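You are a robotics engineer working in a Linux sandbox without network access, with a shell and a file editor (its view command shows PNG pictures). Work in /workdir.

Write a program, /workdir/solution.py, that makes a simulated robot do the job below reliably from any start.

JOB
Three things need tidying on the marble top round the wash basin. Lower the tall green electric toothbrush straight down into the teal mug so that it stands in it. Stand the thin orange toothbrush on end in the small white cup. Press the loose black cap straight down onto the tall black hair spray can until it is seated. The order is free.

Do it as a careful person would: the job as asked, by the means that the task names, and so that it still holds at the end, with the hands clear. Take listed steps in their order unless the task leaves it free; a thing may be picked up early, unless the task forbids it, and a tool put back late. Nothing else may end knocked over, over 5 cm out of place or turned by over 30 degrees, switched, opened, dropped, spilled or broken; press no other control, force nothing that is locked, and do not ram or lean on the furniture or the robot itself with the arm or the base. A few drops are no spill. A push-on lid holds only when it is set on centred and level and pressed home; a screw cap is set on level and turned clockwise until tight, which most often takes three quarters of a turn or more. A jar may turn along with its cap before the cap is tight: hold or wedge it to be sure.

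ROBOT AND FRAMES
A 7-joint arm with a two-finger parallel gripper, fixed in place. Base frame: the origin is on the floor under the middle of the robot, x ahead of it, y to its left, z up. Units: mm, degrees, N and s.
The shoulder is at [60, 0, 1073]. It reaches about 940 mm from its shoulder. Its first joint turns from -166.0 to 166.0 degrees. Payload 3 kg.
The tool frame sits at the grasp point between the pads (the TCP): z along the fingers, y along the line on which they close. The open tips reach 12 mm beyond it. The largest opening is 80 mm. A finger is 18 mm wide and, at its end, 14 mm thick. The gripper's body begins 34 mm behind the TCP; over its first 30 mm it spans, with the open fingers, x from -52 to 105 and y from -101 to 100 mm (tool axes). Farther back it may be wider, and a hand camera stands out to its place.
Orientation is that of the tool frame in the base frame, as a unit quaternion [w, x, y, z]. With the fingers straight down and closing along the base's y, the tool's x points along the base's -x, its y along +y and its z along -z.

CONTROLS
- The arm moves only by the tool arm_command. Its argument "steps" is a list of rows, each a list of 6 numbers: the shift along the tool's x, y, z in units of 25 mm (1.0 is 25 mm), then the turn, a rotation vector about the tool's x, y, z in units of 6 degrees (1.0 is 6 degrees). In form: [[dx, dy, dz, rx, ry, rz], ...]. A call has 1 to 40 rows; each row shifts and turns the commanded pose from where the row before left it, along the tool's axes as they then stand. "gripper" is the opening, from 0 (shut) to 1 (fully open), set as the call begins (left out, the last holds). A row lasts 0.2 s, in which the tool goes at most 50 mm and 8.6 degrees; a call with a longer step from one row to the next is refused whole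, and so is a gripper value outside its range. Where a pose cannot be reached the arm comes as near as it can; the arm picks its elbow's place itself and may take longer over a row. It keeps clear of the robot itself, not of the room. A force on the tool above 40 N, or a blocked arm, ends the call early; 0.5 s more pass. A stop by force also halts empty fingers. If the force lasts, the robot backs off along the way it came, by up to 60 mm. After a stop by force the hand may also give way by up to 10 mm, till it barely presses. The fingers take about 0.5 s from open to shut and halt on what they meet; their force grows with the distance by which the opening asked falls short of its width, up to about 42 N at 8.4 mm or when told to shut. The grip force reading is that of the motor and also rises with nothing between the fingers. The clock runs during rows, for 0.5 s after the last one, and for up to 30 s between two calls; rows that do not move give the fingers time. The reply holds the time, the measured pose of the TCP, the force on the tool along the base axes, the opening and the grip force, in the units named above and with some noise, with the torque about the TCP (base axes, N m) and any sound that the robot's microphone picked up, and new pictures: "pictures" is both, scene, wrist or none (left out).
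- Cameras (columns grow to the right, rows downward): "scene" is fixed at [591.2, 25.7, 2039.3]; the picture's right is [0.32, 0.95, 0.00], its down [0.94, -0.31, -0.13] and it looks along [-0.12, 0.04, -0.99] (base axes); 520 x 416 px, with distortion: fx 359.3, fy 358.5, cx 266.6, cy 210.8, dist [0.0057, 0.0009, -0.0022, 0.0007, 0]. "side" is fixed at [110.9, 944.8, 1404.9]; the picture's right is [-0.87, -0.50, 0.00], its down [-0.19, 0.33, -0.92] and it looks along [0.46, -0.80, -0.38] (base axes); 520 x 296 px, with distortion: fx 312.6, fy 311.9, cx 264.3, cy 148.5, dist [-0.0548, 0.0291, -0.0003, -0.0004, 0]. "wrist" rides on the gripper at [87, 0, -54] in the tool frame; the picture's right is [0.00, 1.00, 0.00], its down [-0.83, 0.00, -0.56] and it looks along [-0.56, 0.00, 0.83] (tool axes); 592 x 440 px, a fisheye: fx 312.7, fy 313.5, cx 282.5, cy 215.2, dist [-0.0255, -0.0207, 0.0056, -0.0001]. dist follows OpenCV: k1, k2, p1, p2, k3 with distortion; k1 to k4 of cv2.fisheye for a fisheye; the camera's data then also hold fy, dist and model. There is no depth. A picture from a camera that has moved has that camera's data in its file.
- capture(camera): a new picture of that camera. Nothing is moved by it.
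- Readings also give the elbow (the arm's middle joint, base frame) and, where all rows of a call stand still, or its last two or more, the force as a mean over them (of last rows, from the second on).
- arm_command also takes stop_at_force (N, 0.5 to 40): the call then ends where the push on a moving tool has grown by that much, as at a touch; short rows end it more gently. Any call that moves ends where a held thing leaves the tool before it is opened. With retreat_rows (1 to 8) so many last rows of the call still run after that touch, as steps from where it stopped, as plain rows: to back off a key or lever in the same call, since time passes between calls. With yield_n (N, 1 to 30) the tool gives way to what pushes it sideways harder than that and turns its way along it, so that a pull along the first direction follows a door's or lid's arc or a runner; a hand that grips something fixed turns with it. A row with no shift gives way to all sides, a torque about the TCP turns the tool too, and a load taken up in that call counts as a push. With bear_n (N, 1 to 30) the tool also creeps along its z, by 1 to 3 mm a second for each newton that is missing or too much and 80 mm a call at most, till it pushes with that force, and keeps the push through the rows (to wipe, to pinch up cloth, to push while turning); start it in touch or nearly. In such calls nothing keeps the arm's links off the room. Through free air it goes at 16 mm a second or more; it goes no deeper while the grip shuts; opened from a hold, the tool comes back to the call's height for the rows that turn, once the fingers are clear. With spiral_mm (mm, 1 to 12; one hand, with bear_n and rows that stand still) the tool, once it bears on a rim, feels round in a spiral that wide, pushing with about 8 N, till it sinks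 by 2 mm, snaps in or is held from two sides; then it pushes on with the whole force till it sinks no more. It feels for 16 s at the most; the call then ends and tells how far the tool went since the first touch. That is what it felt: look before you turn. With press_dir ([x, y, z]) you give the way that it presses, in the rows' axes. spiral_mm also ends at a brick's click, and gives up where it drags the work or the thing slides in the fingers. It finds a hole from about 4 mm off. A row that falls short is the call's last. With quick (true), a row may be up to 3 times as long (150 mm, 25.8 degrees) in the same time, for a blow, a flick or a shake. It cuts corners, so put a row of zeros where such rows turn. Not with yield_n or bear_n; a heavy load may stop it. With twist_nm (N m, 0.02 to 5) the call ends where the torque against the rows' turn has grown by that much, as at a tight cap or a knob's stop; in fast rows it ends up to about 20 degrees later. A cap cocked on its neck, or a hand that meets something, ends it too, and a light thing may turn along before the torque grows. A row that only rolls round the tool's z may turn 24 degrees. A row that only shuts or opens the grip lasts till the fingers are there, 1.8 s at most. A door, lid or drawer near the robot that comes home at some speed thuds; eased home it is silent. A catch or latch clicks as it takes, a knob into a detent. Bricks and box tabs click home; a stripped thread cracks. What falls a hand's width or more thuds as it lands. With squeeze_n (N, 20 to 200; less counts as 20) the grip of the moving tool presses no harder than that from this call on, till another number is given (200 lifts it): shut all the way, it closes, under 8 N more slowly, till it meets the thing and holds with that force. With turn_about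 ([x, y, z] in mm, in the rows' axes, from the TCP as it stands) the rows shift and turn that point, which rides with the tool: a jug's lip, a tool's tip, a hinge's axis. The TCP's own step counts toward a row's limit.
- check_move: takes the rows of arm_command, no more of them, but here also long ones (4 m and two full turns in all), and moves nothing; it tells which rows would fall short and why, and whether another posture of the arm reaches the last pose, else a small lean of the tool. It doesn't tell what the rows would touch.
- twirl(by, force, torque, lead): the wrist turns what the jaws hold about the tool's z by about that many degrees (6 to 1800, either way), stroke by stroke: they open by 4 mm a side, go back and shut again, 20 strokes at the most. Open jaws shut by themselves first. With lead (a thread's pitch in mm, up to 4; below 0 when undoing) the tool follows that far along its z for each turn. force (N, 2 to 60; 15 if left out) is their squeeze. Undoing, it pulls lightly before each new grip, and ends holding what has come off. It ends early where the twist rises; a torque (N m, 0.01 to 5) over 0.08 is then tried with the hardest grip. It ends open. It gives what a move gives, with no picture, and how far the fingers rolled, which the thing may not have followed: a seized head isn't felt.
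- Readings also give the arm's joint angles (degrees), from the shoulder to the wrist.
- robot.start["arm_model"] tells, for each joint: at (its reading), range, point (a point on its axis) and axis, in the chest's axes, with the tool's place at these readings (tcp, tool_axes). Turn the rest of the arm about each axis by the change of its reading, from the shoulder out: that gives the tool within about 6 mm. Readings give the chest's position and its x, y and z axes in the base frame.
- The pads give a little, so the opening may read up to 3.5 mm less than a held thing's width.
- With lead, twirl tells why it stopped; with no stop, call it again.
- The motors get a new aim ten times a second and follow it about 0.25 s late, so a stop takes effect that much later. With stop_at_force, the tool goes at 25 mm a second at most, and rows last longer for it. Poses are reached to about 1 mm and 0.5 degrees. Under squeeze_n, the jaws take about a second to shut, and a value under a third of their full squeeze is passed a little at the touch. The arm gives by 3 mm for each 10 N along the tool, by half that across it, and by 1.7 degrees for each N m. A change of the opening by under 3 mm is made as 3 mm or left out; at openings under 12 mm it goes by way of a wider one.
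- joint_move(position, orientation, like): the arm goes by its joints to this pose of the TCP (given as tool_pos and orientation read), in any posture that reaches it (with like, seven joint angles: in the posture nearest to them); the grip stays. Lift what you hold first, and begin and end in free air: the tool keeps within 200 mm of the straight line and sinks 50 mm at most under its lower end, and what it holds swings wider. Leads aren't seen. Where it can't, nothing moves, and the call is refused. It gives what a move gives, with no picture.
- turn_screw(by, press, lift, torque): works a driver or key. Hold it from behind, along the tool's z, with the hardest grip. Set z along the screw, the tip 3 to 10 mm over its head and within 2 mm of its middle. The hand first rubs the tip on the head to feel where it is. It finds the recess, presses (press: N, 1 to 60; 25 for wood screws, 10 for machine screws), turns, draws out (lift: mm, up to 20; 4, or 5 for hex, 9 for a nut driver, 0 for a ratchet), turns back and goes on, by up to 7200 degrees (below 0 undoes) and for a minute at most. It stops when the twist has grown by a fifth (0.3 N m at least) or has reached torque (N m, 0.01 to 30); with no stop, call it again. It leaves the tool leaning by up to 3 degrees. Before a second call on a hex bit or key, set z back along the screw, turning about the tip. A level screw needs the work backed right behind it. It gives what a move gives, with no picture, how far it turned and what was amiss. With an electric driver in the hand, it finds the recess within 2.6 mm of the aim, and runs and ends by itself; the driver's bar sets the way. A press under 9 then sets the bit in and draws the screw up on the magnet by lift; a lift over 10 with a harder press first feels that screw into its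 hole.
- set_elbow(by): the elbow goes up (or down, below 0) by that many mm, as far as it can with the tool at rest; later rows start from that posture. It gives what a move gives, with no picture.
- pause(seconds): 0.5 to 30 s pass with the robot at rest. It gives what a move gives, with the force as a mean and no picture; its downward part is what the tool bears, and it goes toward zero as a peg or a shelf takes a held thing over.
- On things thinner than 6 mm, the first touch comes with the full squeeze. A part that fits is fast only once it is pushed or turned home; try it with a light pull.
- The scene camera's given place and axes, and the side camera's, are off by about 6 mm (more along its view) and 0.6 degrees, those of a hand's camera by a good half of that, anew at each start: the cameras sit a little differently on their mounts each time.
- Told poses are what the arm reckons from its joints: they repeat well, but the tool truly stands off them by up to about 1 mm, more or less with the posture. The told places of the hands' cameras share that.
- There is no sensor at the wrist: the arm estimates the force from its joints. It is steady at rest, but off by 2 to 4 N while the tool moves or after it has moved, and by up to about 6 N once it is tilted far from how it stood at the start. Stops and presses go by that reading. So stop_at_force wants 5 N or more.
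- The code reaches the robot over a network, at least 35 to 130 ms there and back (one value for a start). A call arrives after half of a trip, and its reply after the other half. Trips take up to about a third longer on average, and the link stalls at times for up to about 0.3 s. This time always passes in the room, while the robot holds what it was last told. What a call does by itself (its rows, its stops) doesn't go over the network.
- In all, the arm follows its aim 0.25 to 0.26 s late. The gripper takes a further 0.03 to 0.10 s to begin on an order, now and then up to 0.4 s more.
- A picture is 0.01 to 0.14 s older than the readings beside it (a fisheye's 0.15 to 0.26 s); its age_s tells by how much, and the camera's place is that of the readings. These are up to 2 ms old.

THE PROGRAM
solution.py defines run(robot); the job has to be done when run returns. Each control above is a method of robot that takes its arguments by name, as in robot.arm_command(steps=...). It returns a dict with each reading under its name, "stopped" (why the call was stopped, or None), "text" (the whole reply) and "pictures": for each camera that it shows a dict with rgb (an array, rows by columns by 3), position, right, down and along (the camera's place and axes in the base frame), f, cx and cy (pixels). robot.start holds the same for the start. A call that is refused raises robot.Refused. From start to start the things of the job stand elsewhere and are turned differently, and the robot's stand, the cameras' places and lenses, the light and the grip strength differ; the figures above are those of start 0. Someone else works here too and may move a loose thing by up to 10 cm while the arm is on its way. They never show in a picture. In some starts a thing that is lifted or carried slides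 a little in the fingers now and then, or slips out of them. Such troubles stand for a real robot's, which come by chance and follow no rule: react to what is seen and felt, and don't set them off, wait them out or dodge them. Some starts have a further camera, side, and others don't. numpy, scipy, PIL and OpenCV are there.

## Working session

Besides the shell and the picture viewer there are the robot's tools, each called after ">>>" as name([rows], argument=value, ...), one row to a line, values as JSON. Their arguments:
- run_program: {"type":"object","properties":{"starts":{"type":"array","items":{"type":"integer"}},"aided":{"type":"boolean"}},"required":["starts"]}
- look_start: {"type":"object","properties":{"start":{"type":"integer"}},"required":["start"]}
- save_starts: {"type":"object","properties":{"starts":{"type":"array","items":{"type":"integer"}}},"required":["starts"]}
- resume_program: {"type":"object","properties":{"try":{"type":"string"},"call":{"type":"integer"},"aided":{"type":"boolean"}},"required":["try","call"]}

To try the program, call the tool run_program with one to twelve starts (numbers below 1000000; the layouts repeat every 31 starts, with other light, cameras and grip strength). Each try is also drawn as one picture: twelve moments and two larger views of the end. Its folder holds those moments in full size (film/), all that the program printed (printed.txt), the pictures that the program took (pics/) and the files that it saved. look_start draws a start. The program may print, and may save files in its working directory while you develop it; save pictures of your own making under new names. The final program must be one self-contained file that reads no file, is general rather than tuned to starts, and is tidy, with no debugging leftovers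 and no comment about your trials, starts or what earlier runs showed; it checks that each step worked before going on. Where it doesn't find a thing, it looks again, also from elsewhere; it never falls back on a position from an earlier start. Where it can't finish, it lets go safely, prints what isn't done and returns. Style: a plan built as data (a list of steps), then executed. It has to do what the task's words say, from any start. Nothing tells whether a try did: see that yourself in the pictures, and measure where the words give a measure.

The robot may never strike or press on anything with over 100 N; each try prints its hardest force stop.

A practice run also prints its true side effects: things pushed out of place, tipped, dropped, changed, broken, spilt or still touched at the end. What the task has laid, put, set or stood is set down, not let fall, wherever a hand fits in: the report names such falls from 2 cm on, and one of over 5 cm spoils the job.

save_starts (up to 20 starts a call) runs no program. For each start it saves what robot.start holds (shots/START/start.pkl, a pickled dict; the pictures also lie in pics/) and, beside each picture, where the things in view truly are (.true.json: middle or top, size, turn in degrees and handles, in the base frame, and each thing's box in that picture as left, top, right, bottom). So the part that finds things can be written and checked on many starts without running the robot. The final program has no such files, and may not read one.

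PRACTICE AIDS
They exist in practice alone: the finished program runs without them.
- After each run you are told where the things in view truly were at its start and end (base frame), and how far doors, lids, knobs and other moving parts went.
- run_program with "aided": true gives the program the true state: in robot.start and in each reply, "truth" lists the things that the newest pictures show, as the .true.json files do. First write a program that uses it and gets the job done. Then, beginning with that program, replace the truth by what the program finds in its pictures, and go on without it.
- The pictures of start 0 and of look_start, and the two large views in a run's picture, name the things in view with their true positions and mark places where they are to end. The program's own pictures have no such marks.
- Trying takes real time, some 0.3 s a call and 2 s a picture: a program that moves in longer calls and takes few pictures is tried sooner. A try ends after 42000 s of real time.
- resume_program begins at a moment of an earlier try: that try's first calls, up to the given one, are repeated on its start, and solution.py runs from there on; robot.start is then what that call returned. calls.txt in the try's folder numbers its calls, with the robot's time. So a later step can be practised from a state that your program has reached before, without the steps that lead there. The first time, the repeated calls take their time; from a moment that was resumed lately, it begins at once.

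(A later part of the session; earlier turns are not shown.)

```bash
cd /workdir; cat src/40_chain.py src/45_space.py src/50_planner.py
```

```text
# ---------------------------------------------------------------- kinematics

class Chain:
    """The arm's joints as told by the robot; every method works on a batch of postures."""

    def __init__(self, start):
        model = start["arm_model"]
        axes, origin = np.array(start["chest axes"], float), np.array(start["chest position"], float)
        self.rest = np.array(model["at"], float)
        self.low, self.high = np.array(model["range"], float).T
        self.points = np.array(model["point"]) @ axes + origin
        self.axes = unit(np.array(model["axis"]) @ axes)
        self.tcp = np.array(model["tcp"]) @ axes + origin
        self.tool = Rotation.from_matrix((np.array(model["tool_axes"]) @ axes).T).as_matrix()
        self.shoulder = self.points[0]

    def forward(self, q):
        """Tool place and axes, and a point and the direction of every joint's axis."""
        rot, shift = np.tile(np.eye(3), (len(q), 1, 1)), np.zeros((len(q), 3))
        points, axes = np.empty((len(q), 7, 3)), np.empty((len(q), 7, 3))
        for i, (point, axis) in enumerate(zip(self.points, self.axes)):
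            points[:, i], axes[:, i] = rot @ point + shift, rot @ axis
            k, a = np.cross(np.eye(3), axis), np.radians(q[:, i] - self.rest[i])[:, None, None]
            rot = rot @ (np.eye(3) + np.sin(a) * k + (1 - np.cos(a)) * (k @ k))
            shift = points[:, i] - rot @ point
        return rot @ self.tcp + shift, rot @ self.tool, points, axes

    def pose(self, q):
        pos, rot, _, _ = self.forward(q[None])
        return Pose(pos[0], rot[0])

    def strain(self, q):
        """0 for a joint in mid range, 1 at its end, signed."""
        return (2 * q - self.low - self.high) / (self.high - self.low)

    def solve(self, pos, rot, q, rounds, ease):
        """Postures near q that reach the poses; the first rounds also raise the elbow and ease the joints."""
        for k in range(rounds):
            at, axes_at, points, axes = self.forward(q)
            error = np.hstack([(pos - at) / 300, np.radians(turn_vector(rot @ axes_at.transpose(0, 2, 1)))])
            jac = np.concatenate([np.cross(axes, at[:, None] - points) / 300, axes], 2)
            pull = np.zeros_like(q)
            if k < ease:
                rise = np.cross(axes, points[:, 3:4] - points)[..., 2] * (np.arange(7) < 3) / 300
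                pull = 0.3 * rise - 0.25 * self.strain(q) ** 5
            rest = error - np.einsum("nji,nj->ni", jac, pull)
            gain = np.linalg.solve(jac.transpose(0, 2, 1) @ jac + 1e-3 * np.eye(6), rest[..., None])
            step = pull + (jac @ gain)[..., 0]
            step *= 0.4 / np.maximum(np.abs(step).max(1, keepdims=True), 0.4)
            q = np.clip(q + np.degrees(step), self.low + 3, self.high - 3)
        return q, np.linalg.norm(error, axis=1) * 300 < 1.0

    def seeds(self, pos):
        """Elbow-up postures towards a place, with the wrist turned every which way."""
        azimuth = bearing(pos - self.shoulder)
        return np.array([[azimuth, 15, 0, 100, roll, 35, spin] for roll in (-110, 0, 110) for spin in (-150, -45, 60)])
# ---------------------------------------------------------------- free space

def balls(x, y, z, radius, counts, margin):
    """Spheres (x, y, z, radius) that stand for a box with a margin round it."""
    centres = box(*(np.linspace(low + radius, high - radius, n) for (low, high), n in zip((x, y, z), counts)))
    return np.column_stack([centres, np.full(len(centres), radius + margin)])


def finger_balls(opening):
    w = opening / 2
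    shank = np.array([[0, w + 10, -15, 11], [0, w + 14, -23, 12], [0, w + 17, -30, 12]])
    finger = np.vstack([balls((-9, 9), (w, w + 14), (-9, 12), 2, (3, 2, 3), 0), shank])
    return np.vstack([finger, finger * [1, -1, 1, 1]])


BODY_BALLS = np.vstack([
    balls((-20, 20), (-102, 102), (-62, -34), 9, (3, 12, 2), 3), balls((-30, 30), (-102, 102), (-106, -56), 16, (2, 8, 2), 4),
    balls((-52, -26), (-17, 17), (-88, -42), 8, (2, 2, 3), 3),
    [[x, y, z, 11] for x, z in ((97, -56), (107, -70), (98, -76), (89, -62)) for y in (-7, 7)],
    [[x, 0, z, 12] for x, z in ((45, -88), (60, -83), (75, -77))],
    [[0, 0, z, 52] for z in (-135, -165, -195, -220)], [[0, -72, -142, 32], [0, -50, -142, 32]]])


def hand_balls(opening):
    return np.vstack([finger_balls(opening), BODY_BALLS])


def thing_balls(thing):
    rows = []
    for h0, h1, r in thing.model.bulk:
        inset = min(r, (h1 - h0) / 2)
        rows += [[*thing.at(h), r] for h in np.linspace(h0 + inset, h1 - inset, int((h1 - h0) / max(r, 10)) + 1)]
    return np.array(rows)


def carried(spheres, pos, rot):
    """Spheres of the tool frame in a batch of tool poses."""
    centres = pos[:, None] + spheres[:, :3] @ rot.transpose(0, 2, 1)
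    return np.concatenate([centres, np.broadcast_to(spheres[:, 3:], (len(pos), len(spheres), 1))], -1)


def link_balls(points, axes):
    """Spheres round the elbow, forearm and wrist, from the joints' points and axes."""
    wrist, back, side = points[:, 5], -axes[:, 4], axes[:, 5]
    centres = [(points[:, 3], 90), (wrist, 64), (wrist + 70 * side, 58), ((wrist + points[:, 6]) / 2 - 50 * axes[:, 6], 62)]
    centres += [(wrist + back * d + 70 * side, 50) for d in (70, 140)] + [(wrist + back * d, 70) for d in (210, 280, 350)]
    return np.stack([np.column_stack([c, np.full(len(c), r)]) for c, r in centres], 1)


def corner_distance(a, b):
    """Distance from the region where both a and b are below zero."""
    return np.hypot(np.maximum(a, 0), np.maximum(b, 0)) + np.minimum(np.maximum(a, b), 0)


def thing_distance(points, thing):
    along = (points - thing.foot) @ thing.axis
    radial = np.sqrt(np.maximum(np.sum((points - thing.foot) ** 2, -1) - along ** 2, 0))
    return np.min([corner_distance(radial - r, np.abs(along - (h0 + h1) / 2) - (h1 - h0) / 2)
                   for h0, h1, r in thing.model.bulk], 0)


class Space:
    """The vanity, the walls round it, the robot's own column and some things to keep clear of."""

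    def __init__(self, vanity, shoulder, things):
        self.vanity, self.shoulder, self.things = vanity, shoulder, list(things)

    def headroom(self, spheres):
        """For a batch of sets of spheres: the least height over the counter and the bowl."""
        p = self.vanity.local(spheres[..., :3])
        floor = np.minimum(self.vanity.surface(p), 0)
        return (corner_distance(p[..., 2] - floor, -self.vanity.edge_margin(p)) - spheres[..., 3]).min(-1)

    def clearance(self, spheres, own=False):
        """For a batch of sets of spheres: the least distance from all else. Spheres of the arm's own links say so."""
        points, p = spheres[..., :3], self.vanity.local(spheres[..., :3])
        x, y, z = np.moveaxis(p, -1, 0)
        ring = np.maximum(ellipse_distance(p[..., :2], RIM), -ellipse_distance(p[..., :2] - BOWL_MIDDLE, BOWL))
        tap = np.linalg.norm(np.maximum(np.abs(p - TAP_MIDDLE) - TAP_HALF, 0), axis=-1)
        gaps = [corner_distance(ring, np.abs(z) - RIM_HEIGHT), tap - 5,
                np.where(z > 105, MIRROR_FRAME, BACK_EDGE) - x, SIDE_WALLS - np.abs(y)]
        if not own:
            column = np.linalg.norm((points - self.shoulder)[..., :2], axis=-1)
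            gaps.append(corner_distance(column - 150, points[..., 2] - self.shoulder[2] - 150))
        low, high = points.min((0, 1)) - 150, points.max((0, 1)) + 150
        gaps += [thing_distance(points, thing) - 3 for thing in self.things
                 if np.all((low < thing.at(thing.model.height / 2) + 60) & (thing.at(thing.model.height / 2) - 60 < high))]
        return (np.min(gaps, 0) - spheres[..., 3]).min(-1)

    def room(self, spheres, own=False):
        return np.minimum(self.headroom(spheres), self.clearance(spheres, own))
# ---------------------------------------------------------------- choosing grasps and routes

# How a thing may be held: stations along its axis and slants (angle of the fingers to its axis, whether the
# camera is on the side of its top), each with a penalty; finger openings; the widths that a good grip reads;
# and how far it can slide down in the fingers without falling out.
Holds = namedtuple("Holds", "stations slants openings widths sag")
HOLDS = {
    ELECTRIC: Holds({122: 0},
                    {(80, True): 0, (90, True): 0.5, (55, False): 2.5, (75, False): 2.5},
                    (64, 48), (20, 32), 45),
    BRUSH: Holds({108: 0, 95: 0.2, 120: 0.4, 82: 1},
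                 {(70, True): 0, (80, True): 0, (90, True): 0.3, (105, True): 1, (120, True): 2,
                  (50, False): 2.5, (70, False): 2, (90, False): 2, (108, False): 2.5},
                 (32, 21), (5, 17), 40),
    CAP: Holds({25: 0},
               {(22, False): 0, (12, False): 0.3, (28, False): 0.4, (0, False): 0.6, (60, False): 4, (80, False): 4,
                (15, True): 2.5, (40, True): 2.5, (65, True): 3, (90, True): 3},
               (78, 64), (34, 50), 15),
}
STANDOFF, LIFT, RETREAT = 90.0, 70.0, 70.0

# A pose of the hand at its work, the posture that reaches it, the fingers' opening there and what it costs.
Option = namedtuple("Option", "pose q opening cost")


def stacked(poses):
    return np.array([pose.pos for pose in poses]), np.array([pose.rot for pose in poses])


def sweeps_of(poses, rise, back):
    """For each pose, the shifts that lead straight up from it and back along the fingers."""
    return np.array([[rise * UP, -back * pose.rot[:, 2]] for pose in poses])


def setting(hold, goal, like):
    """The pose that puts a held thing at the goal, with the hand turned as nearly as can be like the given axes."""
    rot = turn_between(like @ hold.axis, goal.axis) @ like
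    return Pose(goal.foot - rot @ hold.foot, rot)


def tightness(clearance):
    return np.where(clearance < 0, np.inf, 3 * np.exp(-np.maximum(clearance, 0) / 7))


def pinch_height(rot):
    """How high above a surface the TCP must stay for the fingertips to clear it."""
    return np.abs(rot[2]) @ [9, 20, 12] + 1.5


class Planner:
    def __init__(self, chain, vanity, things):
        self.chain, self.vanity, self.things = chain, vanity, things

    def space(self, without=()):
        return Space(self.vanity, self.chain.shoulder, [t for m, t in self.things.items() if m not in without])

    def posture_cost(self, q, space):
        _, _, points, axes = self.chain.forward(q)
        links = space.room(link_balls(points, axes), own=True)
        folded = ramp(q[:, 5], 125, 155) + ramp(points[:, 3, 2], 1200, 1050)
        return 3 * np.sum(self.chain.strain(q) ** 10, 1) + 3 * folded + tightness(links / 2)

    def reach(self, poses, sweeps, space, near):
        """For each pose the best posture that also follows its sweep (shifts from the pose), and its cost."""
        pos, rot = stacked(poses)
        seeds = np.vstack([near, self.chain.seeds(pos.mean(0))])
        pos, rot, sweeps = (np.repeat(a, len(seeds), 0) for a in (pos, rot, sweeps))
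        q, good = self.chain.solve(pos, rot, np.tile(seeds, (len(poses), 1)), 36, 26)
        cost = np.where(good, self.posture_cost(q, space) + np.abs(q - near).max(1) / 250, np.inf)
        for shifts in sweeps.transpose(1, 0, 2):
            moved, good = self.chain.solve(pos + shifts, rot, q, 5, 0)
            good &= np.abs(moved - q).max(1) < 45
            cost += np.where(good, self.posture_cost(moved, space) / 3, np.inf)
        best = cost.reshape(len(poses), -1).argmin(1) + len(seeds) * np.arange(len(poses))
        return q[best], cost[best]

    @staticmethod
    def hand_cost(poses, opening, shifts, space):
        """How tight the room is for the hand in each pose and on the ways that lead from it."""
        pos, rot = stacked(poses)
        spheres = carried(hand_balls(opening), pos, rot)
        gap = np.where(space.headroom(spheres) < 0, -1.0, space.clearance(spheres))
        for shift, share in itertools.product(shifts.transpose(1, 0, 2), (0.15, 0.35, 0.6, 0.8, 1.0)):
            free = np.flatnonzero(gap >= 0)
            if len(free):
                moved = carried(hand_balls(opening), pos[free] + share * shift[free], rot[free])
                gap[free] = np.minimum(gap[free], space.clearance(moved))
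        return tightness(gap)

    def options(self, poses, sweeps, openings, space, near, penalty=0.0):
        """The poses that hand and arm can take and sweep from, the cheapest first."""
        costs = np.array([self.hand_cost(poses, w, sweeps, space) + 0.4 * k for k, w in enumerate(openings)])
        cost = costs.min(0) + penalty
        away = np.array([pose.rot[:2, 2] @ unit((pose.pos - self.chain.shoulder)[:2]) for pose in poses])
        chosen = [k for k in np.argsort(cost - away)[:14] if np.isfinite(cost[k])]
        if not chosen:
            return []
        q, strain = self.reach([poses[k] for k in chosen], sweeps[chosen], space, near)
        found = [Option(poses[k], q[i], openings[costs[:, k].argmin()], cost[k] + strain[i]) for i, k in enumerate(chosen)]
        return sorted((option for option in found if np.isfinite(option.cost)), key=lambda option: option.cost)

    def grasps(self, thing):
        """For each hold, the least penalised first: its penalty and the poses round the thing that take it."""
        holds, frame = HOLDS[thing.model], turn_between(UP, thing.axis)
        if abs(thing.axis[2]) > 0.7:
            rolls = np.arange(0, 360, 12.0)
        else:
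            rolls = bearing(-UP @ frame) + np.array([0.0] if thing.model is BRUSH else [0.0, -18, 18])
        for penalty, station, slant in sorted((a + b, s, slant) for s, a in holds.stations.items()
                                              for slant, b in holds.slants.items()):
            middle = thing.at(station)
            floor = COUNTER + self.vanity.surface(self.vanity.local(middle))
            rots = [frame @ hand_turn(roll, *slant) for roll in rolls]
            poses = [Pose(np.append(middle[:2], max(middle[2], floor + pinch_height(rot))), rot) for rot in rots]
            if np.all(thing_distance(BODY_BALLS[:, :3], thing.seen_from(poses[0])) > BODY_BALLS[:, 3]):
                yield penalty, poses

    def places(self, hold, goal, hover, near):
        """Options for bringing a held thing down to the goal from so high above it."""
        level = turn_between(hold.axis, goal.axis)
        poses = [setting(hold, goal, turn(goal.axis * roll) @ level) for roll in np.arange(0, 360, 10.0)]
        space = self.space(without=[hold.model] + ([CAN] if hold.model is CAP else []))
        return self.options(poses, sweeps_of(poses, hover, RETREAT), HOLDS[hold.model].openings, space, near)

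    def transfer(self, thing, goal, hover, near, limit=16.0):
        """The cheapest pick from which the thing can be brought to the goal, with the cost of both, or None."""
        best, space = None, self.space(without=[thing.model])
        for penalty, poses in self.grasps(thing):
            if penalty + 1.5 > limit:
                break
            picks = self.options(poses, sweeps_of(poses, LIFT, STANDOFF), HOLDS[thing.model].openings, space, near, penalty)
            if picks and picks[0].cost + 0.5 < limit:
                places = self.places(thing.seen_from(picks[0].pose), goal, hover, picks[0].q)
                for pick, place in itertools.product(picks[:5], places[:5]):
                    cost = pick.cost + place.cost + np.abs(pick.q - place.q).max() / 200
                    if cost < limit:
                        limit, best = cost, pick._replace(cost=cost)
        return best

    def slides(self, thing):
        """Shifts along the marble that are open to a lying thing and give the hand room, the likeliest first."""
        space, shifts = self.space(without=[thing.model]), box(*[np.arange(-260, 261, 13.0)] * 2, [0])
        line = thing.at(np.linspace(0, thing.model.height, 13))
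        shifts = shifts[self.vanity.edge_margin(self.vanity.local(line[2:-2] + shifts[:, None])).min(1) > 10]
        body = np.column_stack([line, np.full(len(line), thing.model.bulk[0][2])])
        least = min(space.clearance(body[None])[0] - 0.5, 4)
        for share in np.linspace(0.1, 1, 10):
            shifts = shifts[space.clearance(body + np.pad(share * shifts, ((0, 0), (0, 1)))[:, None]) > least]
        cost = np.full(len(shifts), np.inf)
        for penalty, poses in itertools.islice(self.grasps(thing), 12):
            moved = [poses[0].shifted(shift) for shift in shifts]
            opening = HOLDS[thing.model].openings[0]
            cost = np.minimum(cost, penalty + self.hand_cost(moved, opening, sweeps_of(moved, LIFT, STANDOFF), space))
        cost += np.linalg.norm(shifts, axis=1) / 200
        chosen = []
        for k in np.argsort(cost):
            if np.isfinite(cost[k]) and all(np.linalg.norm(shifts[k] - other) > 30 for other in chosen):
                chosen.append(shifts[k])
        return chosen[:8]

    def press(self, point, shift, space, near):
        """The best option, or None, for setting the shut fingertips on a point, sliding them so far and lifting them."""
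        rots = [hand_turn(azimuth, tilt, False) for tilt in (0, 15, 28, 45) for azimuth in np.arange(0, 360, 15.0)]
        poses = [Pose(point - rot @ [9 * (rot[2, 0] < -0.1), 0, 12], rot) for rot in rots]
        sweeps = np.array([[STANDOFF * UP, shift, shift + STANDOFF * UP]] * len(poses))
        return next(iter(self.options(poses, sweeps, (0,), space, near, [-rot[2, 0] for rot in rots])), None)

    def drag(self, thing, goal, hover, near, limit):
        """A fingertip's press on a lying thing and the shift after which it can be taken well, or None."""
        best, space = None, self.space(without=[thing.model])
        for shift in self.slides(thing):
            fare = 2 + np.linalg.norm(shift) / 200
            after = self.transfer(replace(thing, foot=thing.foot + shift), goal, hover, near, limit - fare)
            for station in (80, 55, 100) if after else ():
                press = self.press(thing.at(station) + thing.model.rest_height * UP, shift, space, near)
                cost = fare + after.cost + abs(station - 80) / 80 + press.cost / 2 if press else np.inf
                if cost < limit:
                    limit, best = cost, (press, shift)
        return best

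    def vantages(self, hover, q, hold):
        """Poses that have a straight free way to the hover, the nearest first."""
        space, spheres = self.space(), np.vstack([hand_balls(30), thing_balls(hold)])
        back, side = -unit(hover.rot[:, 2] * [1, 1, 0]), hover.rot[:, 1]
        shifts = box((25, 50, 75, 100, 130, 160), (0, 45, -45, 75, -75, 105, -105), (5, 45)) @ [back, side, UP]
        for shift in sorted(shifts, key=np.linalg.norm):
            pos = hover.pos + np.linspace(0.15, 1, 6)[:, None] * shift
            if space.room(carried(spheres, pos, np.tile(hover.rot, (6, 1, 1)))).min() > 5:
                moved, good = self.chain.solve(pos, hover.rot[None], np.tile(q, (6, 1)), 12, 0)
                if good.all() and np.isfinite(self.posture_cost(moved, space)).all():
                    yield hover.shifted(shift)

    def route(self, start, end, hand, load=None):
        """Postures that lead from start to end through free air, for a hand given as spheres and what it holds."""
        space, hub = self.space(), self.vanity.world([-110, 0, 360])

        def clearances(q):
            pos, rot, points, axes = self.chain.forward(q)
            gaps = [space.room(carried(hand, pos, rot)), space.room(link_balls(points, axes), own=True)]
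            if load:
                spheres = carried(thing_balls(load), pos, rot)
                gaps += [space.room(spheres - [0, 0, sag, 0]) for sag in (0, HOLDS[load.model].sag)]
            return np.array(gaps).T

        def eased(q, shifts):
            pose = self.chain.pose(q)
            pos = np.array([pose.pos + rise * UP + share * (hub - pose.pos) for rise, share in shifts])
            return self.chain.solve(pos, pose.rot[None], np.tile(q, (len(pos), 1)), 12, 0)[0]

        def passable(a, b, margin):
            q = a + np.linspace(0, 1, int(np.abs(b - a).max() / 2) + 2)[:, None] * (b - a)
            leeway = [gaps - 2 + 0.7 * np.abs(q - at).max(1, keepdims=True) for at, gaps in zip(nodes, at_ends)]
            return np.all(clearances(q) > np.minimum(np.min(leeway, 0), margin))

        shifts = [(60, 0), (130, 0), (0, 0.3), (70, 0.4), (140, 0.4), (30, 0.8), (100, 1)]
        nodes = np.vstack([start, end, *(eased(q, shifts) for q in (start, end, (start + end) / 2))])
        at_ends, dice = clearances(nodes[:2]), np.random.default_rng(0)
        for margin in (25, 12, 12, 8):
            steps = np.abs(nodes[:, None] - nodes)
            lengths, sound = steps.max(-1) + steps.sum(-1) / 5 + 10, set()
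            for _ in range(120):
                distance, before = dijkstra(lengths, indices=1, return_predecessors=True)
                if not np.isfinite(distance[0]):
                    break
                path = [0]
                while path[-1] != 1:
                    path.append(before[path[-1]])
                for a, b in zip(path, path[1:]):
                    if (a, b) not in sound and not passable(nodes[a], nodes[b], margin):
                        lengths[a, b] = lengths[b, a] = np.inf
                        break
                    sound.add((a, b))
                else:
                    return nodes[path[1:]]
            others = np.clip(nodes + dice.normal(0, 15, nodes.shape), self.chain.low + 5, self.chain.high - 5)
            nodes = np.vstack([nodes, others[np.argsort(-clearances(others).min(1))[:8]]])
        raise Trouble("no free way for the arm")
```

```bash
cd /workdir; cat src/60_arm.py src/70_skills.py; cat build.sh dev/wrap.py
```

```text
# ---------------------------------------------------------------- driving the arm

STILL = [0.0] * 6


class Arm:
    """The robot's controls in terms of poses. Rows count from the commanded pose, which is kept as the aim."""

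    def __init__(self, robot):
        self.robot, self.chain, self.eye, self.snapped = robot, Chain(robot.start), Eye(), False
        self.note(robot.start)

    def note(self, reply, aim=None):
        w, x, y, z = reply["orientation"]
        self.pose = Pose(np.array(reply["tool_pos"], float), Rotation.from_quat([x, y, z, w]).as_matrix())
        self.q, self.opening = np.array(reply["joint angles"], float), float(reply["grip_width"])
        self.force, self.stopped = np.array(reply["ft_force"], float), reply.get("stopped")
        self.snapped = self.snapped or "snap" in str(reply.get("heard"))
        self.aim = self.pose if aim is None or self.stopped else aim
        return reply

    def rows(self, target, step):
        distance, angle = self.aim.gap(target)
        count = int(min(max(distance / step, angle / 5) + 1, 36))
        poses = [self.aim.towards(target, k / count) for k in range(count + 1)]
        return [[*map(float, (b.pos - a.pos) @ a.rot / 25), *map(float, turn_vector(a.rot.T @ b.rot) / 6)]
                for a, b in zip(poses, poses[1:])]

    def glide(self, target, step=15.0, pressing=False, **options):
        """Straight to the target. True if it got there, False if a touch or anything else ended the move."""
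        self.note(self.robot.arm_command(steps=self.rows(target, step) + [STILL], **options), target)
        if not pressing and self.pose.gap(target)[0] > 3:
            self.aim = self.pose
            return False
        return not self.stopped

    def swing(self, path, stride=45.0):
        """Along a path of postures, in joint moves short enough to keep to it."""
        for end in path:
            start = self.q
            count = int(np.abs(end - start).max() / stride) + 1
            for k in range(1, count + 1):
                q = start + (end - start) * k / count
                pose = self.chain.pose(q)
                x, y, z, w = map(float, Rotation.from_matrix(pose.rot).as_quat())
                try:
                    reply = self.robot.joint_move(position=pose.pos.tolist(), orientation=[w, x, y, z], like=q.tolist())
                except self.robot.Refused as refusal:
                    if stride < 10:
                        raise Trouble(f"a joint move was refused ({refusal})") from refusal
                    self.swing([q], stride / 3)
                    continue
                self.note(reply)
                if self.stopped:
                    raise Trouble(f"the arm was stopped on its way ({self.stopped})")

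    def grip(self, opening, **options):
        self.note(self.robot.arm_command(steps=[STILL] * 5, gripper=min(opening / 80, 1.0), **options), self.aim)

    def look(self):
        reply = self.note(self.robot.arm_command(steps=[STILL] * 2, pictures="wrist"), self.aim)
        return View(self.eye, reply["pictures"]["wrist"], self.pose, self.opening)
# ---------------------------------------------------------------- doing the work

# A job: the thing to move, the grip's force, how high above its seat it hovers, and how it is finished there.
Job = namedtuple("Job", "words item squeeze hover finish")

# Where the hand camera looks from, in the vanity's frame: the TCP, and the fingers' azimuth, tilt and camera side.
LEFT_LOOKOUTS = (((20, 250, 300), 20, 0, False), ((-20, 190, 290), 50, 45, True))
RIGHT_LOOKOUTS = (((0, -170, 290), -45, 45, True), ((20, -250, 300), -15, 0, False))
OTHER_LOOKOUTS = (((-120, 0, 300), 0, 10, False), ((-130, 340, 300), 0, 30, True), ((90, 130, 300), 90, 40, True),
                  ((90, -110, 300), -90, 40, True), ((-130, -330, 300), 0, 30, True))
# Stands for whatever may be on the counter, as long as that has not been looked at.
UNKNOWN = Model("unknown", 225, 0, 0, ((0, 225, 560),), ())
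# The cap snaps on only within a few mm of the can's middle; it is tried so much farther ahead each time.
CAP_SHIFTS = (-3, 6, -3)
ATTEMPTS = 9


class Tidier:
    def __init__(self, robot):
        self.arm, self.tracker, self.planner, self.view = Arm(robot), None, None, None
        self.hold, self.pick, self.shifted = None, None, False
        self.off_centre, self.cap_shifts = False, itertools.cycle(CAP_SHIFTS)

    # ---- getting about and looking

    def travel(self, pose, near=None):
        """Through free air to a pose, in the posture nearest to the given one or else in the best."""
        if near is None:
            q, cost = self.planner.reach([pose], np.zeros((1, 0, 3)), self.planner.space(), self.arm.q)
            good = np.isfinite(cost)
        else:
            q, good = self.arm.chain.solve(pose.pos[None], pose.rot[None], near[None], 20, 0)
        if not good[0]:
            raise Trouble("a pose is out of reach")
        self.arm.swing(self.planner.route(self.arm.q, q[0], hand_balls(self.arm.opening), self.hold and self.hold.thing))

    def rise(self):
        """Straight up until the hand is above the tallest things, as far as the arm can."""
        pose = self.arm.pose
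        lowest = (carried(hand_balls(80), pose.pos[None], pose.rot[None])[0] @ [0, 0, 1, -1]).min()
        height = COUNTER + UNKNOWN.height + 15 - lowest
        if height > 0:
            q, _ = self.arm.chain.solve(pose.pos[None] + height * UP, pose.rot[None], self.arm.q[None], 20, 0)
            self.travel(self.arm.chain.pose(q[0]), q[0])

    def picture(self):
        """A new view, in which what the fingers hold is checked."""
        self.view = self.arm.look()
        if self.hold:
            self.check_grip()
            self.shifted = self.shifted or self.hold.has_shifted(self.view, self.arm.opening)
            self.view.load = self.hold.thing.carried_by(self.view.tool)
        return self.view

    def look(self, *closely):
        """Looks whether everything is still in its place, and measures the named things anew."""
        view, tracker = self.picture(), self.tracker
        for model in NEEDED:
            covered = model in tracker.delivered or model is CAN and CAP in tracker.delivered
            if tracker.knows(model) and not covered and not tracker.follow(model, view, model in closely):
                tracker.doubted |= {model} | {item for item in tracker.delivered if SEATS[item][0] is model}
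                raise Trouble(f"the {model.name} is no longer where it was")

    def look_from(self, lookouts):
        vanity, views = self.tracker.vanity, []
        for place, azimuth, tilt, camera_ahead in lookouts:
            try:
                self.travel(Pose(vanity.world(place), hand_turn(vanity.yaw + azimuth, tilt, camera_ahead)))
                views.append(self.picture())
            except Trouble as trouble:
                print(f"skipping a view: {trouble}")
        return views

    def look_for(self, models, lookouts, views=()):
        """Looks from one place after another until two views or more show each of the things."""
        tracker = self.tracker
        for lookout in lookouts:
            if not all(map(tracker.knows, models)):
                views = [*views, *self.look_from([lookout])]
                for model in models if len(views) > 1 else ():
                    if not tracker.knows(model) and not tracker.find(model, views) and len(views) > 2:
                        tracker.find(model, views[-2:])

    def look_again(self, models, near):
        """Rises clear of whatever may have come to stand below and finds the things anew, beginning near a place."""
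        self.rise()
        tracker = self.tracker
        for model in models:
            tracker.things.pop(model, None)
        if not self.hold:
            self.arm.grip(80)
            self.planner.things = {UNKNOWN: Thing(UNKNOWN, tracker.vanity.origin, UP)}
        this, other = (LEFT_LOOKOUTS, RIGHT_LOOKOUTS)[::1 if tracker.vanity.local(near)[1] > 0 else -1]
        try:
            self.look_for(models, this + OTHER_LOOKOUTS + other)
        finally:
            self.planner.things = tracker.things

    def find_the_vanity(self):
        chain = self.arm.chain
        self.arm.grip(80)
        for azimuth, radius in ((0, 270), (-40, 270), (40, 270), (0, 350), (-85, 270), (85, 270)):
            pose = Pose(chain.shoulder + radius * heading(azimuth) + 280 * UP, hand_turn(azimuth, 0, False))
            q, _ = chain.solve(pose.pos[None], pose.rot[None], np.array([[azimuth, -30, 0, 110, 0, 90, 0.0]]), 40, 25)
            self.arm.swing(q)
            view = self.arm.look()
            vanity = find_vanity(view)
            if vanity:
                return vanity, view
        raise Trouble("the wash basin is nowhere to be seen")

    def survey(self):
        """Finds the vanity, calibrates the camera on its marble and finds the things on it."""
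        vanity, overview = self.find_the_vanity()
        self.tracker = Tracker(vanity)
        self.planner = Planner(self.arm.chain, vanity, {UNKNOWN: Thing(UNKNOWN, vanity.origin, UP)})
        views = [overview] + self.look_from(RIGHT_LOOKOUTS[::-1] + LEFT_LOOKOUTS[::-1])
        self.arm.eye.white = basin_white(views, vanity)
        calibrate(self.arm.eye, views, vanity)
        self.tracker.vanity = self.planner.vanity = refine_vanity(views, vanity)[0]
        for model in 2 * (NEEDED + BYSTANDERS):
            self.tracker.find(model, views)
        self.look_for(NEEDED, OTHER_LOOKOUTS, views)
        self.planner.things = self.tracker.things

    @contextmanager
    def close_in(self):
        """Work near the things: after any trouble the hand goes back to where it began."""
        way_out = self.arm.aim
        try:
            yield
        except Trouble:
            self.arm.glide(way_out, step=10)
            raise

    def feel(self, target, step=5.0):
        """A move that is to touch nothing."""
        if not self.arm.glide(target, step, stop_at_force=8):
            raise Trouble("something is in the hand's way")

    # ---- taking a thing up

    def pose_at(self, pose, thing):
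        """A pose that was planned for a thing, kept up with the latest measure of that thing's place."""
        now = self.tracker.things[thing.model]
        rot = turn_between(thing.axis, now.axis)
        return Pose(now.foot + rot @ (pose.pos - thing.foot), rot @ pose.rot)

    def touch(self, thing, press):
        """Sets the shut fingertips down on a thing."""
        self.arm.grip(0, squeeze_n=200)
        self.travel(press.pose.shifted(STANDOFF * UP), press.q)
        with self.close_in():
            for height in (30, 7):
                self.look(thing.model)
                self.feel(self.pose_at(press.pose, thing).shifted(height * UP))
            self.look(thing.model)
            if self.arm.glide(self.pose_at(press.pose, thing).shifted(-5 * UP), 1.5, stop_at_force=6):
                self.tracker.doubted.add(thing.model)
                raise Trouble(f"the fingers did not meet the {thing.model.name}")

    def drag(self, thing, press, shift):
        """Slides a lying thing over the marble under the light press of the shut fingers."""
        self.touch(thing, press)
        pressed = self.arm.pose.shifted(-1.5 * UP)
        self.arm.glide(pressed, pressing=True)
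        self.arm.glide(pressed.shifted(shift), step=6, pressing=True, stop_at_force=12)
        self.arm.glide(self.arm.aim.shifted(STANDOFF * UP))
        self.look_again([thing.model], thing.foot + shift)

    def take(self, job, thing, pick):
        """Closes in on the thing with a look at each stage, grips it and lifts it."""
        self.arm.grip(pick.opening)
        self.travel(pick.pose.backed(STANDOFF), pick.q)
        with self.close_in():
            for distance in (35, 0):
                self.look(thing.model)
                self.feel(self.pose_at(pick.pose, thing).backed(distance))
            self.look(thing.model)
            self.arm.grip(0, squeeze_n=job.squeeze)
            narrowest, widest = HOLDS[thing.model].widths
            if not narrowest < self.arm.opening < widest:
                self.arm.grip(pick.opening)
                self.tracker.doubted.add(thing.model)
                raise Trouble(f"the fingers missed the {thing.model.name}")
        self.tracker.delivered.discard(thing.model)
        self.hold = Hold(self.tracker.things.pop(thing.model), self.picture(), self.arm.opening)
        self.pick, self.shifted = pick._replace(pose=self.arm.aim, q=self.arm.q), False
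        self.arm.glide(self.arm.aim.shifted(LIFT * UP), step=8)
        self.picture()
        self.check_hold()

    def fetch(self, job):
        """Takes the job's thing up; a toothbrush that lies too cramped for a good grasp is first slid aside."""
        for slides_left in (2, 1, 0):
            self.require(job)
            thing, goal = self.tracker.things[job.item], self.tracker.goal(job.item)
            pick = self.planner.transfer(thing, goal, job.hover, self.arm.q)
            cost, slide = pick.cost if pick else 20, None
            if job.item is BRUSH and self.tracker.evidence[BRUSH][1] is LYING and slides_left and cost > 3.5:
                slide = self.planner.drag(thing, goal, job.hover, self.arm.q, cost + 1)
            if slide:
                self.drag(thing, *slide)
            elif pick:
                return self.take(job, thing, pick)
            else:
                self.tracker.doubted.add(job.item)
                raise Trouble(f"there is no room to grasp the {thing.model.name}")

    def check_grip(self):
        if self.arm.opening < 3:
            name, self.hold = self.hold.model.name, None
            raise Trouble(f"the {name} slipped out of the fingers")

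    def check_hold(self):
        if self.shifted:
            raise Trouble(f"the {self.hold.model.name} has shifted in the fingers")

    # ---- putting it in its place

    def vantage(self, job, hover, q):
        """The nearest pose to the hover from which the fingers and their load leave the target in plain view."""
        target = self.tracker.things[SEATS[job.item][0]]
        sight, best = Sight([self.view], target.model, []), (hover, 0.0)
        for pose in self.planner.vantages(hover, q, self.hold.thing):
            shown = sight.judge(target.seen_from(pose).carried_by(self.view.tool))[1]
            if shown > best[1] + 0.05:
                best = pose, shown
            if shown > 0.75:
                break
        return best[0]

    def steer(self, job, height, step=5.0):
        """Looks at the target and the hold, then brings the held thing upright and centred so high above its seat."""
        self.look(SEATS[job.item][0])
        self.check_hold()
        self.feel(setting(self.hold.thing, self.tracker.goal(job.item), self.arm.aim.rot).shifted(height * UP), step)

    def deliver(self, job):
        places = self.planner.places(self.hold.thing, self.tracker.goal(job.item), job.hover, self.arm.q)
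        if not places:
            self.put_back()
            raise Trouble(f"the {job.item.name} cannot be set in its place the way it is held")
        place = places[0]
        self.travel(self.vantage(job, place.pose.shifted(job.hover * UP), place.q), place.q)
        with self.close_in():
            self.steer(job, job.hover, step=10)
        with self.close_in():
            job.finish(self, job)
        self.tracker.delivered.add(job.item)
        self.let_go(place.opening)

    def lower_in(self, job):
        """Straight down into the vessel until its floor is felt."""
        depth = SEATS[job.item][0].height - VESSEL_FLOOR
        self.steer(job, depth + 10)
        self.steer(job, depth - 30)
        floor = self.arm.aim.shifted((30 - depth) * UP)
        if job.item is BRUSH:
            # Should it tip, it tips towards its bristles, which face the hand: there the rim is to be near.
            floor = floor.shifted(-8 * unit(floor.rot[:, 2] * [1, 1, 0]))
        if self.arm.glide(floor.shifted(8 * UP), 5, stop_at_force=6):
            self.arm.glide(floor.shifted(-10 * UP), 1.5, stop_at_force=6)

    def press_on(self, job):
        """Straight down onto the can, and on until the cap snaps home."""
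        self.steer(job, 34)
        self.steer(job, 12)
        if self.off_centre:
            ahead = unit((self.arm.pose.pos - self.view.pos) * [1, 1, 0])
            self.feel(self.arm.aim.shifted(next(self.cap_shifts) * ahead))
        seat, self.off_centre, self.arm.snapped = self.arm.aim.shifted(-12 * UP), False, False
        self.arm.glide(seat.shifted(-8 * UP), 1.2, stop_at_force=6)
        if self.arm.pose.pos[2] > seat.pos[2] + 8 and not self.arm.snapped:
            self.shifted = True
            raise Trouble("the cap met the can too early")
        self.push()

    def push(self):
        """Harder and harder down until a snap is heard, the force is ample or the fingers slide; then eases off."""
        top = self.arm.pose.pos[2]
        for _ in range(12):
            if self.arm.snapped or self.arm.force[2] > 30 or self.arm.pose.pos[2] < top - 4:
                break
            self.arm.glide(self.arm.aim.shifted(-2 * UP), 1.0, pressing=True)
        self.arm.glide(self.arm.aim.shifted((self.arm.pose.pos[2] - self.arm.aim.pos[2]) * UP))

    def press_home(self):
        """Pushes a cap that sits loose on the can home with the fingertips."""
        cap = self.tracker.things[CAP]
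        press = self.planner.press(cap.at(CAP.height), 0 * UP, self.planner.space(without=[CAP, CAN]), self.arm.q)
        if not press:
            raise Trouble("there is no room to press on the cap")
        self.touch(cap, press)
        self.push()
        self.arm.glide(self.arm.aim.shifted(STANDOFF * UP))
        self.off_centre = not self.arm.snapped

    def let_go(self, opening):
        thing, self.hold = self.hold.thing.carried_by(self.arm.pose), None
        self.arm.grip(opening)
        self.tracker.things[thing.model] = thing
        self.tracker.doubted.add(thing.model)
        self.arm.glide(self.arm.aim.backed(RETREAT), step=8)

    def put_back(self):
        """Sets the held thing down where it was taken from."""
        self.travel(self.pick.pose.shifted(LIFT * UP), self.pick.q)
        self.arm.glide(self.pick.pose.shifted(-8 * UP), 2.5, stop_at_force=6)
        self.let_go(self.pick.opening)

    # ---- whole jobs

    def require(self, job):
        """Finds the things that are in doubt, and those of the job if they are not known."""
        tracker, target = self.tracker, SEATS[job.item][0]
        wanted = [target] if self.hold else [target, job.item]
        missing = [model for model in NEEDED if model in tracker.doubted or model in wanted and not tracker.knows(model)]
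        if missing:
            near = next((tracker.things[m].foot for m in missing + wanted if m in tracker.things), self.arm.pose.pos)
            self.look_again(missing, near)
        for model in wanted:
            if not tracker.knows(model):
                raise Lost(f"the {model.name} is nowhere to be seen")

    def is_done(self, job):
        return bool(self.tracker) and self.tracker.is_seated(job.item) and (job.item is not CAP or self.arm.snapped)

    def attempt(self, job):
        if self.hold:
            self.picture()
            if self.shifted:
                self.put_back()
        self.require(job)
        if not self.tracker.is_seated(job.item) or job.item is CAP and self.off_centre:
            if not self.hold:
                self.fetch(job)
            self.deliver(job)
            if job.item is not CAP:
                self.tracker.doubted.add(SEATS[job.item][0])
        elif not self.is_done(job):
            self.press_home()
            self.tracker.doubted.add(CAP)
        self.require(job)

    def perform(self, job):
        for _ in range(ATTEMPTS):
            if self.is_done(job):
                break
            try:
                self.attempt(job)
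            except (Trouble, self.arm.robot.Refused) as trouble:
                print(f"{job.words}: {trouble}")
                if isinstance(trouble, Lost):
                    break
        if self.hold:
            self.put_back()

    def review(self):
        """Looks once more at the toothbrushes, which were left alone while the hand worked elsewhere."""
        models = [model for model in (MUG, ELECTRIC, CUP, BRUSH) if model in self.tracker.things]
        if models:
            self.look_again(models, self.tracker.things[models[0]].foot)


JOBS = (
    Job("stand the electric toothbrush in the mug", ELECTRIC, 200, 145, Tidier.lower_in),
    Job("stand the orange toothbrush in the cup", BRUSH, 200, 115, Tidier.lower_in),
    Job("press the cap onto the spray can", CAP, 20, 50, Tidier.press_on),
)
PLAN = [
    (Tidier.survey,),
    *((Tidier.perform, job) for job in JOBS),
    (Tidier.review,),
    *((Tidier.perform, job) for job in JOBS),
    (Tidier.rise,),
]


def run(robot):
    tidier = Tidier(robot)
    for step, *arguments in PLAN:
        try:
            step(tidier, *arguments)
        except (Trouble, robot.Refused) as trouble:
            print(f"{step.__name__}: {trouble}")
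            if step is Tidier.survey or tidier.hold:
                break
    for job in JOBS:
        print(("done: " if tidier.is_done(job) else "NOT done: ") + job.words)
#!/bin/bash
cd /workdir
python3 - "$1" <<'P'
import glob,sys
s='\n\n\n'.join(open(f).read().strip('\n') for f in sorted(glob.glob('src/*.py')))+'\n'
open('dev/sol.py','w').write(s)
if sys.argv[1]: s+='\n\n'+open('dev/wrap.py').read()+('' if sys.argv[1]=='dev' else open(sys.argv[1]).read())
open('solution.py','w').write(s)
P
import pickle as _pickle, time as _time
class _Spy:
    def __init__(s, robot):
        s._r, s.start, s.Refused, s.log = robot, robot.start, robot.Refused, []
        s._note('start', {}, robot.start); s.n = 0
    def _note(s, name, kw, o):
        s.log.append((name, kw, o))
    def __getattr__(s, name):
        def call(**kw):
            s.n += 1
            try: o = getattr(s._r, name)(**kw)
            except s.Refused as e:
                print('   #%d REFUSED %s %s' % (s.n, name, e)); raise
            s._note(name, dict(kw, n=s.n), o)
            if o.get('stopped') or o.get('heard'): _say('#%d %s stop=%s heard=%s F=%s at %s w=%s' % (s.n, name, str(o.get('stopped'))[:110], o.get('heard'), o.get('ft_force'), o.get('tool_pos'), o.get('grip_width')))
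            return o
        return call
_TRACE = []
def _say(t): _TRACE.append(t)
_print = print
def print(*a): _print('[#%d]' % SPY.n, *a); _say(' '.join(map(str, a)))
_TN = {ELECTRIC: 'electric toothbrush', BRUSH: 'toothbrush', MUG: 'tooth mug', CUP: 'rinsing cup', CAN: 'hair spray can', CAP: 'hair spray can cap'}
def _err(t):
    if t is None: return 'None'
    c = t.at(t.model.height / 2); s = '%s c=%s tilt=%.0f b=%.0f' % (t.model.name.split()[-1], np.round(c, 1), t.tilt, bearing(t.axis))
    for n, k, o in SPY.log[::-1]:
        if o.get('pictures'):
            for x in o.get('truth') or []:
                if x['name'] == _TN.get(t.model):
                    p = np.array(x.get('centre', x.get('top')), float); d = c - p
                    if 'centre' not in x: d[2] = 0
                    s += ' ERR=%s truetilt=%s' % (np.round(d, 1), x.get('tilt'))
            break
    return s
def _hook(cls, name, after):
    f = getattr(cls, name)
    def g(self, *a, **k):
        r = f(self, *a, **k); after(self, r, *a); return r
    setattr(cls, name, g)
_hook(Tracker, 'best_place', lambda s, r, m, v, *a: _say('#%d  search %s score %.2f %s' % (SPY.n, 'near' if a else 'all', r[1], _err(r[0]))))
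_hook(Tracker, 'follow', lambda s, r, m, v, c: (c or not r) and _say('#%d follow %s %s %s' % (SPY.n, r, _err(s.things.get(m)), np.round(s.sight(m, [v]).judge(s.things[m]), 2) if m in s.things else m.name)))
_hook(Tidier, 'picture', lambda s, v: s.hold and _say('#%d held s=%.1f slant=%.1f w=%.1f lost=%.2f/%d %s' % (SPY.n, -s.hold.thing.foot @ s.hold.thing.axis, angle_between(-s.hold.thing.axis, UP), s.arm.opening, s.hold.lost_share(v), s.hold.pixels.sum(), _err(v.load))))
_hook(Tracker, 'in_seat', lambda s, r, m, v: r[0] and _say('#%d seated %s %.2f %s' % (SPY.n, m.name, r[1], _err(r[0]))))
_hook(Planner, 'transfer', lambda s, r, t, *a: _say('#%d transfer %s %s' % (SPY.n, t.model.name, r and 'cost %.1f w%d' % (r.cost, r.opening))))
_hook(Planner, 'drag', lambda s, r, t, *a: _say('#%d drag %s' % (SPY.n, r and r[1])))
_f = View.__init__
def _vi(s, *a):
    _f(s, *a); s.n = SPY.n
View.__init__ = _vi
_STATE = []
_hook(Tidier, 'picture', lambda s, r: _STATE.append((SPY.n, {m.name: (t.foot, t.axis) for m, t in s.tracker.things.items()}, s.hold and (s.hold.model.name, s.hold.thing.foot, s.hold.thing.axis), s.arm.eye.mount_error.copy(), s.arm.eye.white.copy(), (*s.tracker.vanity.origin[:2], s.tracker.vanity.yaw))))
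_run = globals().get('run')
def run(robot):
    spy = _Spy(robot); t = _time.process_time(); globals()['SPY'] = spy
    try: _run(spy)
    finally:
        _print('cpu %.0f s' % (_time.process_time() - t))
        for n, k, o in spy.log:
            for p in (o.get('pictures') or {}).values():
                p['rgb'] = cv2.imencode('.png', np.asarray(p['rgb'])[:, :, ::-1])[1].tobytes()
        _pickle.dump(spy.log, open('log.pkl', 'wb')); _pickle.dump(_STATE, open('state.pkl', 'wb')); open('trace.txt', 'w').write('\n'.join(_TRACE) + '\n')
```

```bash
cd /workdir; cat dev/calls.py dev/tr.py dev/show.py dev/edit.py dev/x1.py; python3 dev/calls.py 017_start23 20 48 electric
```

```text
"""calls.py RUN a b : readings of calls"""
import sys; sys.path.insert(0,'/workdir/dev')
from data import *
log=loadlog('/workdir/runs/'+sys.argv[1]);a,b=map(int,sys.argv[2:4])
for n,k,o in log[1:]:
    if a<=k['n']<=b:
        kk={x:y for x,y in k.items() if x not in('steps','n','position','orientation','like')}
        tr=[(t['name'][-12:],t.get('centre'),t.get('tilt')) for t in (o.get('truth') or []) if o.get('pictures') and 'centre' in t and any(w in t['name'] for w in sys.argv[4:])]
        print(k['n'],n[:5],len(k.get('steps',[])),kk,'t',o.get('time_s'),o.get('tool_pos'),'F',o.get('ft_force'),'w',o.get('grip_width'),'g',o.get('gripper_force'),(o.get('stopped') or '')[:45],o.get('heard') or '',tr or '')
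"""tr.py RUNPREFIX : anomalies only"""
import sys,glob,re
for d in sorted(glob.glob(f'/workdir/runs/{sys.argv[1]}*'),key=lambda d:(d.split('_start')[0],int(d.split('start')[1]))):
    print('==',d.split('/')[-1])
    try: L=open(d+'/trace.txt').read().splitlines()
    except OSError: continue
    for l in L:
        m=re.search(r'ERR=\[([^\]]*)\]',l); e=[abs(float(x)) for x in m.group(1).split()] if m else None
        brush='tilt=90' in l or 'w=1' in l
        show=not l.startswith('#') and not l.startswith(('done','seated'))
        if ' held ' in l and e and max(e)>(6 if brush else 2.5): show=True
        if 'follow False' in l or 'thud' in l or (' seated ' in l and float(re.search(r' (-?\d\.\d\d) ',l).group(1))<.58) or re.search(r'lost=(0.[1-9]|1)',l): show=True
        if 'follow True' in l and e and max(e)>(5 if brush else 2.5): show=True
        if 'stop=' in l and 'as much as was asked' not in l and 'stop=None' not in l: show=True
        if show: print('  ',re.sub(r'\s+',' ',l)[:150])
import sys,pickle; sys.path.insert(0,'/workdir/dev')
from data import *
BYNAME={m.name:m for m in NEEDED+BYSTANDERS}
def load_run(d):
    log=loadlog('/workdir/runs/'+d);S={s[0]:s for s in pickle.load(open(f'/workdir/runs/{d}/state.pkl','rb'))}
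    eye=Eye();last=S[max(S)];eye.mount_error,eye.white=last[3],last[4]
    V={v.n:v for v in views_of(log,eye)}
    for n,v in V.items():
        v.things={};v.hold=None
        if n in S:
            v.things={BYNAME[k]:Thing(BYNAME[k],*x) for k,x in S[n][1].items()}
            if S[n][2]: v.hold=Thing(BYNAME[S[n][2][0]],*S[n][2][1:]);v.load=v.hold.carried_by(v.tool)
    return log,V,Vanity(*last[5])
if __name__=='__main__':
    args=[a for a in sys.argv[1:] if a!='-r'];ims=[]
    for run,spec in zip(args[::2],args[1::2]+[None]):
        log,V,van=load_run(run)
        if not spec: print(list(V));sys.exit()
        ns=[n for a in spec.split(',') for n in V if int(a.split('-')[0])<=n<=int(a.split('-')[-1])];print(run,ns)
        for n in ns[:12]:
            v=V[n];im=draw(v,[] if '-r' in sys.argv else [t for m,t in v.things.items() if m in NEEDED])
            if v.load and '-r' not in sys.argv: draw(v,[v.load],im=im,col=(255,0,255))
            cv2.putText(im,run.split('start')[1]+':'+str(n),(5,25),0,.8,(255,60,60),2);ims.append(im)
    im=grid(ims,min(len(ims),2 if len(ims)==4 else 3 if len(ims)<10 else 4));k=min(1,1500/im.shape[1]);save('/workdir/tmp/a.png',cv2.resize(im,None,fx=k,fy=k,interpolation=cv2.INTER_AREA))
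def sub(p,*pairs):
    p='/workdir/'+p;s=open(p).read()
    for a,b in pairs:
        assert s.count(a)==1,(p,a,s.count(a))
        s=s.replace(a,b)
    open(p,'w').write(s)
def _mkarm(robot):
    if 'arm_model' not in robot.start:
        a = Arm.__new__(Arm); a.robot, a.eye = robot, Eye(); a.note(robot.start); return a
    return Arm(robot)
def _tr(arm, tag):
    o = arm.note(arm.robot.arm_command(steps=[STILL] * 2, pictures='wrist'), arm.aim)
    T = {t['name']: t for t in o['truth']}
    c, p = T['hair spray can'], T['hair spray can cap']
    print(tag, 'tcp', o['tool_pos'], 'F', o['ft_force'], 'w', o['grip_width'], 'can', c['centre'], c['tilt'], 'cap', p['centre'], p['tilt'])
def _run(robot):
    arm = _mkarm(robot); top = arm.aim
    for dx in (3, 1.5, 0, -0.7, -1.4, -2.1):
        arm.glide(top.shifted(np.array([dx, 0, 0])))
        arm.glide(arm.aim.shifted(-22 * UP), 5, stop_at_force=8); _tr(arm, 'dx %.1f at12' % dx)
        arm.glide(arm.aim.shifted(-20 * UP), 1.2, stop_at_force=6); _tr(arm, '   touch')
        for k in range(6):
            arm.glide(arm.aim.shifted(-2 * UP), 1.0, pressing=True)
            if arm.heard: print('heard', arm.heard, arm.force); _tr(arm, '  snapped'); return
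        _tr(arm, '   pressed')
        arm.glide(top.shifted(np.array([dx, 0, 0])), 5)
20 arm_c 5 {'gripper': 0.8} t 47.3 [563.5, 405.5, 1180.1] F [0.6, -1.3, 0.0] w 64.1 g 0.0   
21 joint 0 {} t 49.1 [543.3, 433.4, 1135.6] F [0.5, -0.9, -0.2] w 64.1 g 0.1   
22 joint 0 {} t 50.8 [470.7, 528.5, 1148.1] F [1.2, -2.5, -1.6] w 64.1 g 0.1   
23 joint 0 {} t 51.9 [470.2, 529.1, 1017.6] F [1.1, -2.7, -0.6] w 64.1 g 0.1   
24 arm_c 2 {'pictures': 'wrist'} t 52.9 [470.2, 528.8, 1017.8] F [0.8, -2.1, -0.5] w 64.1 g 0.0   [('c toothbrush', [557.0, 510.0, 989.0], 0)]
25 arm_c 13 {'stop_at_force': 8} t 56.2 [523.8, 517.7, 1007.8] F [2.2, -2.9, 0.8] w 64.1 g 0.0   
26 arm_c 2 {'pictures': 'wrist'} t 57.1 [523.7, 517.8, 1007.8] F [2.2, -3.0, 0.7] w 64.1 g 0.1   [('c toothbrush', [557.0, 510.0, 989.0], 0), ('brush button', [571.0, 519.0, 980.0], None)]
27 arm_c 9 {'stop_at_force': 8} t 59.6 [557.1, 510.7, 1001.6] F [0.2, -0.5, -0.6] w 64.1 g 0.0   
28 arm_c 2 {'pictures': 'wrist'} t 60.5 [557.1, 510.7, 1001.8] F [0.5, -0.5, -0.8] w 64.1 g 0.1   [('c toothbrush', [557.0, 510.0, 989.0], 0)]
29 arm_c 5 {'gripper': 0.0, 'squeeze_n': 200} t 62.4 [557.1, 510.7, 1001.8] F [0.2, -0.9, -0.8] w 26.0 g 30.4   
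30 arm_c 2 {'pictures': 'wrist'} t 63.4 [557.1, 510.7, 1001.8] F [0.3, -0.7, -0.9] w 26.0 g 30.2   [('c toothbrush', [557.0, 511.0, 989.0], 0)]
31 arm_c 10 {} t 65.9 [557.8, 510.3, 1072.0] F [1.1, -1.9, -2.2] w 7.0 g 29.9   
32 arm_c 2 {'pictures': 'wrist'} t 66.9 [557.7, 510.3, 1071.9] F [1.1, -2.0, -2.2] w 7.0 g 29.9   [('c toothbrush', [555.0, 511.0, 995.0], 1), ('brush button', [568.0, 522.0, 986.0], None)]
33 arm_c 2 {'pictures': 'wrist'} t 67.8 [557.7, 510.3, 1071.9] F [1.1, -1.7, -2.1] w 7.0 g 30.2   [('c toothbrush', [555.0, 511.0, 995.0], 1), ('brush button', [568.0, 522.0, 986.0], None)]
34 joint 0 {} t 68.7 [557.8, 511.5, 1071.8] F [1.4, -1.4, -1.7] w 7.0 g 29.9   
35 arm_c 33 {'stop_at_force': 6} t 70.3 [557.7, 511.5, 1065.6] F [1.4, -1.0, 0.0] w 7.0 g 30.3 stopped in row 5: the force on the tool chang  
36 arm_c 5 {'gripper': 0.8} t 72.2 [557.8, 511.4, 1065.3] F [1.5, -1.1, -1.0] w 64.1 g 0.0   
37 arm_c 10 {} t 74.8 [490.0, 525.8, 1077.5] F [2.3, -2.7, -1.4] w 64.1 g 0.0   
38 joint 0 {} t 75.8 [490.5, 526.1, 1165.3] F [1.7, -1.7, -2.6] w 64.1 g 0.1   
39 arm_c 5 {'gripper': 1.0} t 77.5 [490.3, 525.8, 1165.0] F [0.7, -1.9, -3.2] w 80.1 g 0.0   
40 joint 0 {} t 79.3 [558.7, 431.2, 1206.6] F [-0.6, -0.6, -1.5] w 80.1 g 0.1  thud, thud 
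41 joint 0 {} t 81.0 [575.4, 406.3, 1180.4] F [-0.3, -0.5, -2.5] w 80.1 g 0.0   
42 arm_c 2 {'pictures': 'wrist'} t 82.0 [575.3, 406.1, 1180.4] F [-0.4, -0.5, -2.5] w 80.1 g 0.1   [('c toothbrush', [525.0, 130.0, 775.0], 88)]
43 joint 0 {} t 83.7 [584.2, 389.8, 1200.9] F [0.5, -2.8, -0.4] w 80.1 g 0.0   
44 joint 0 {} t 85.4 [587.5, 370.8, 1214.8] F [0.1, -0.2, -0.9] w 80.1 g 0.0   
45 joint 0 {} t 87.1 [582.6, 354.5, 1213.9] F [0.7, -0.6, -1.2] w 80.1 g 0.0   
46 joint 0 {} t 88.8 [566.5, 345.1, 1198.3] F [0.9, -0.8, -0.7] w 80.1 g 0.1   
47 joint 0 {} t 90.5 [535.1, 346.6, 1170.3] F [0.8, -1.5, -0.3] w 80.1 g 0.0   
48 arm_c 2 {'pictures': 'wrist'} t 91.4 [535.2, 346.5, 1170.3] F [0.6, -1.0, 0.1] w 80.1 g 0.1   [('c toothbrush', [525.0, 130.0, 775.0], 88)]
```

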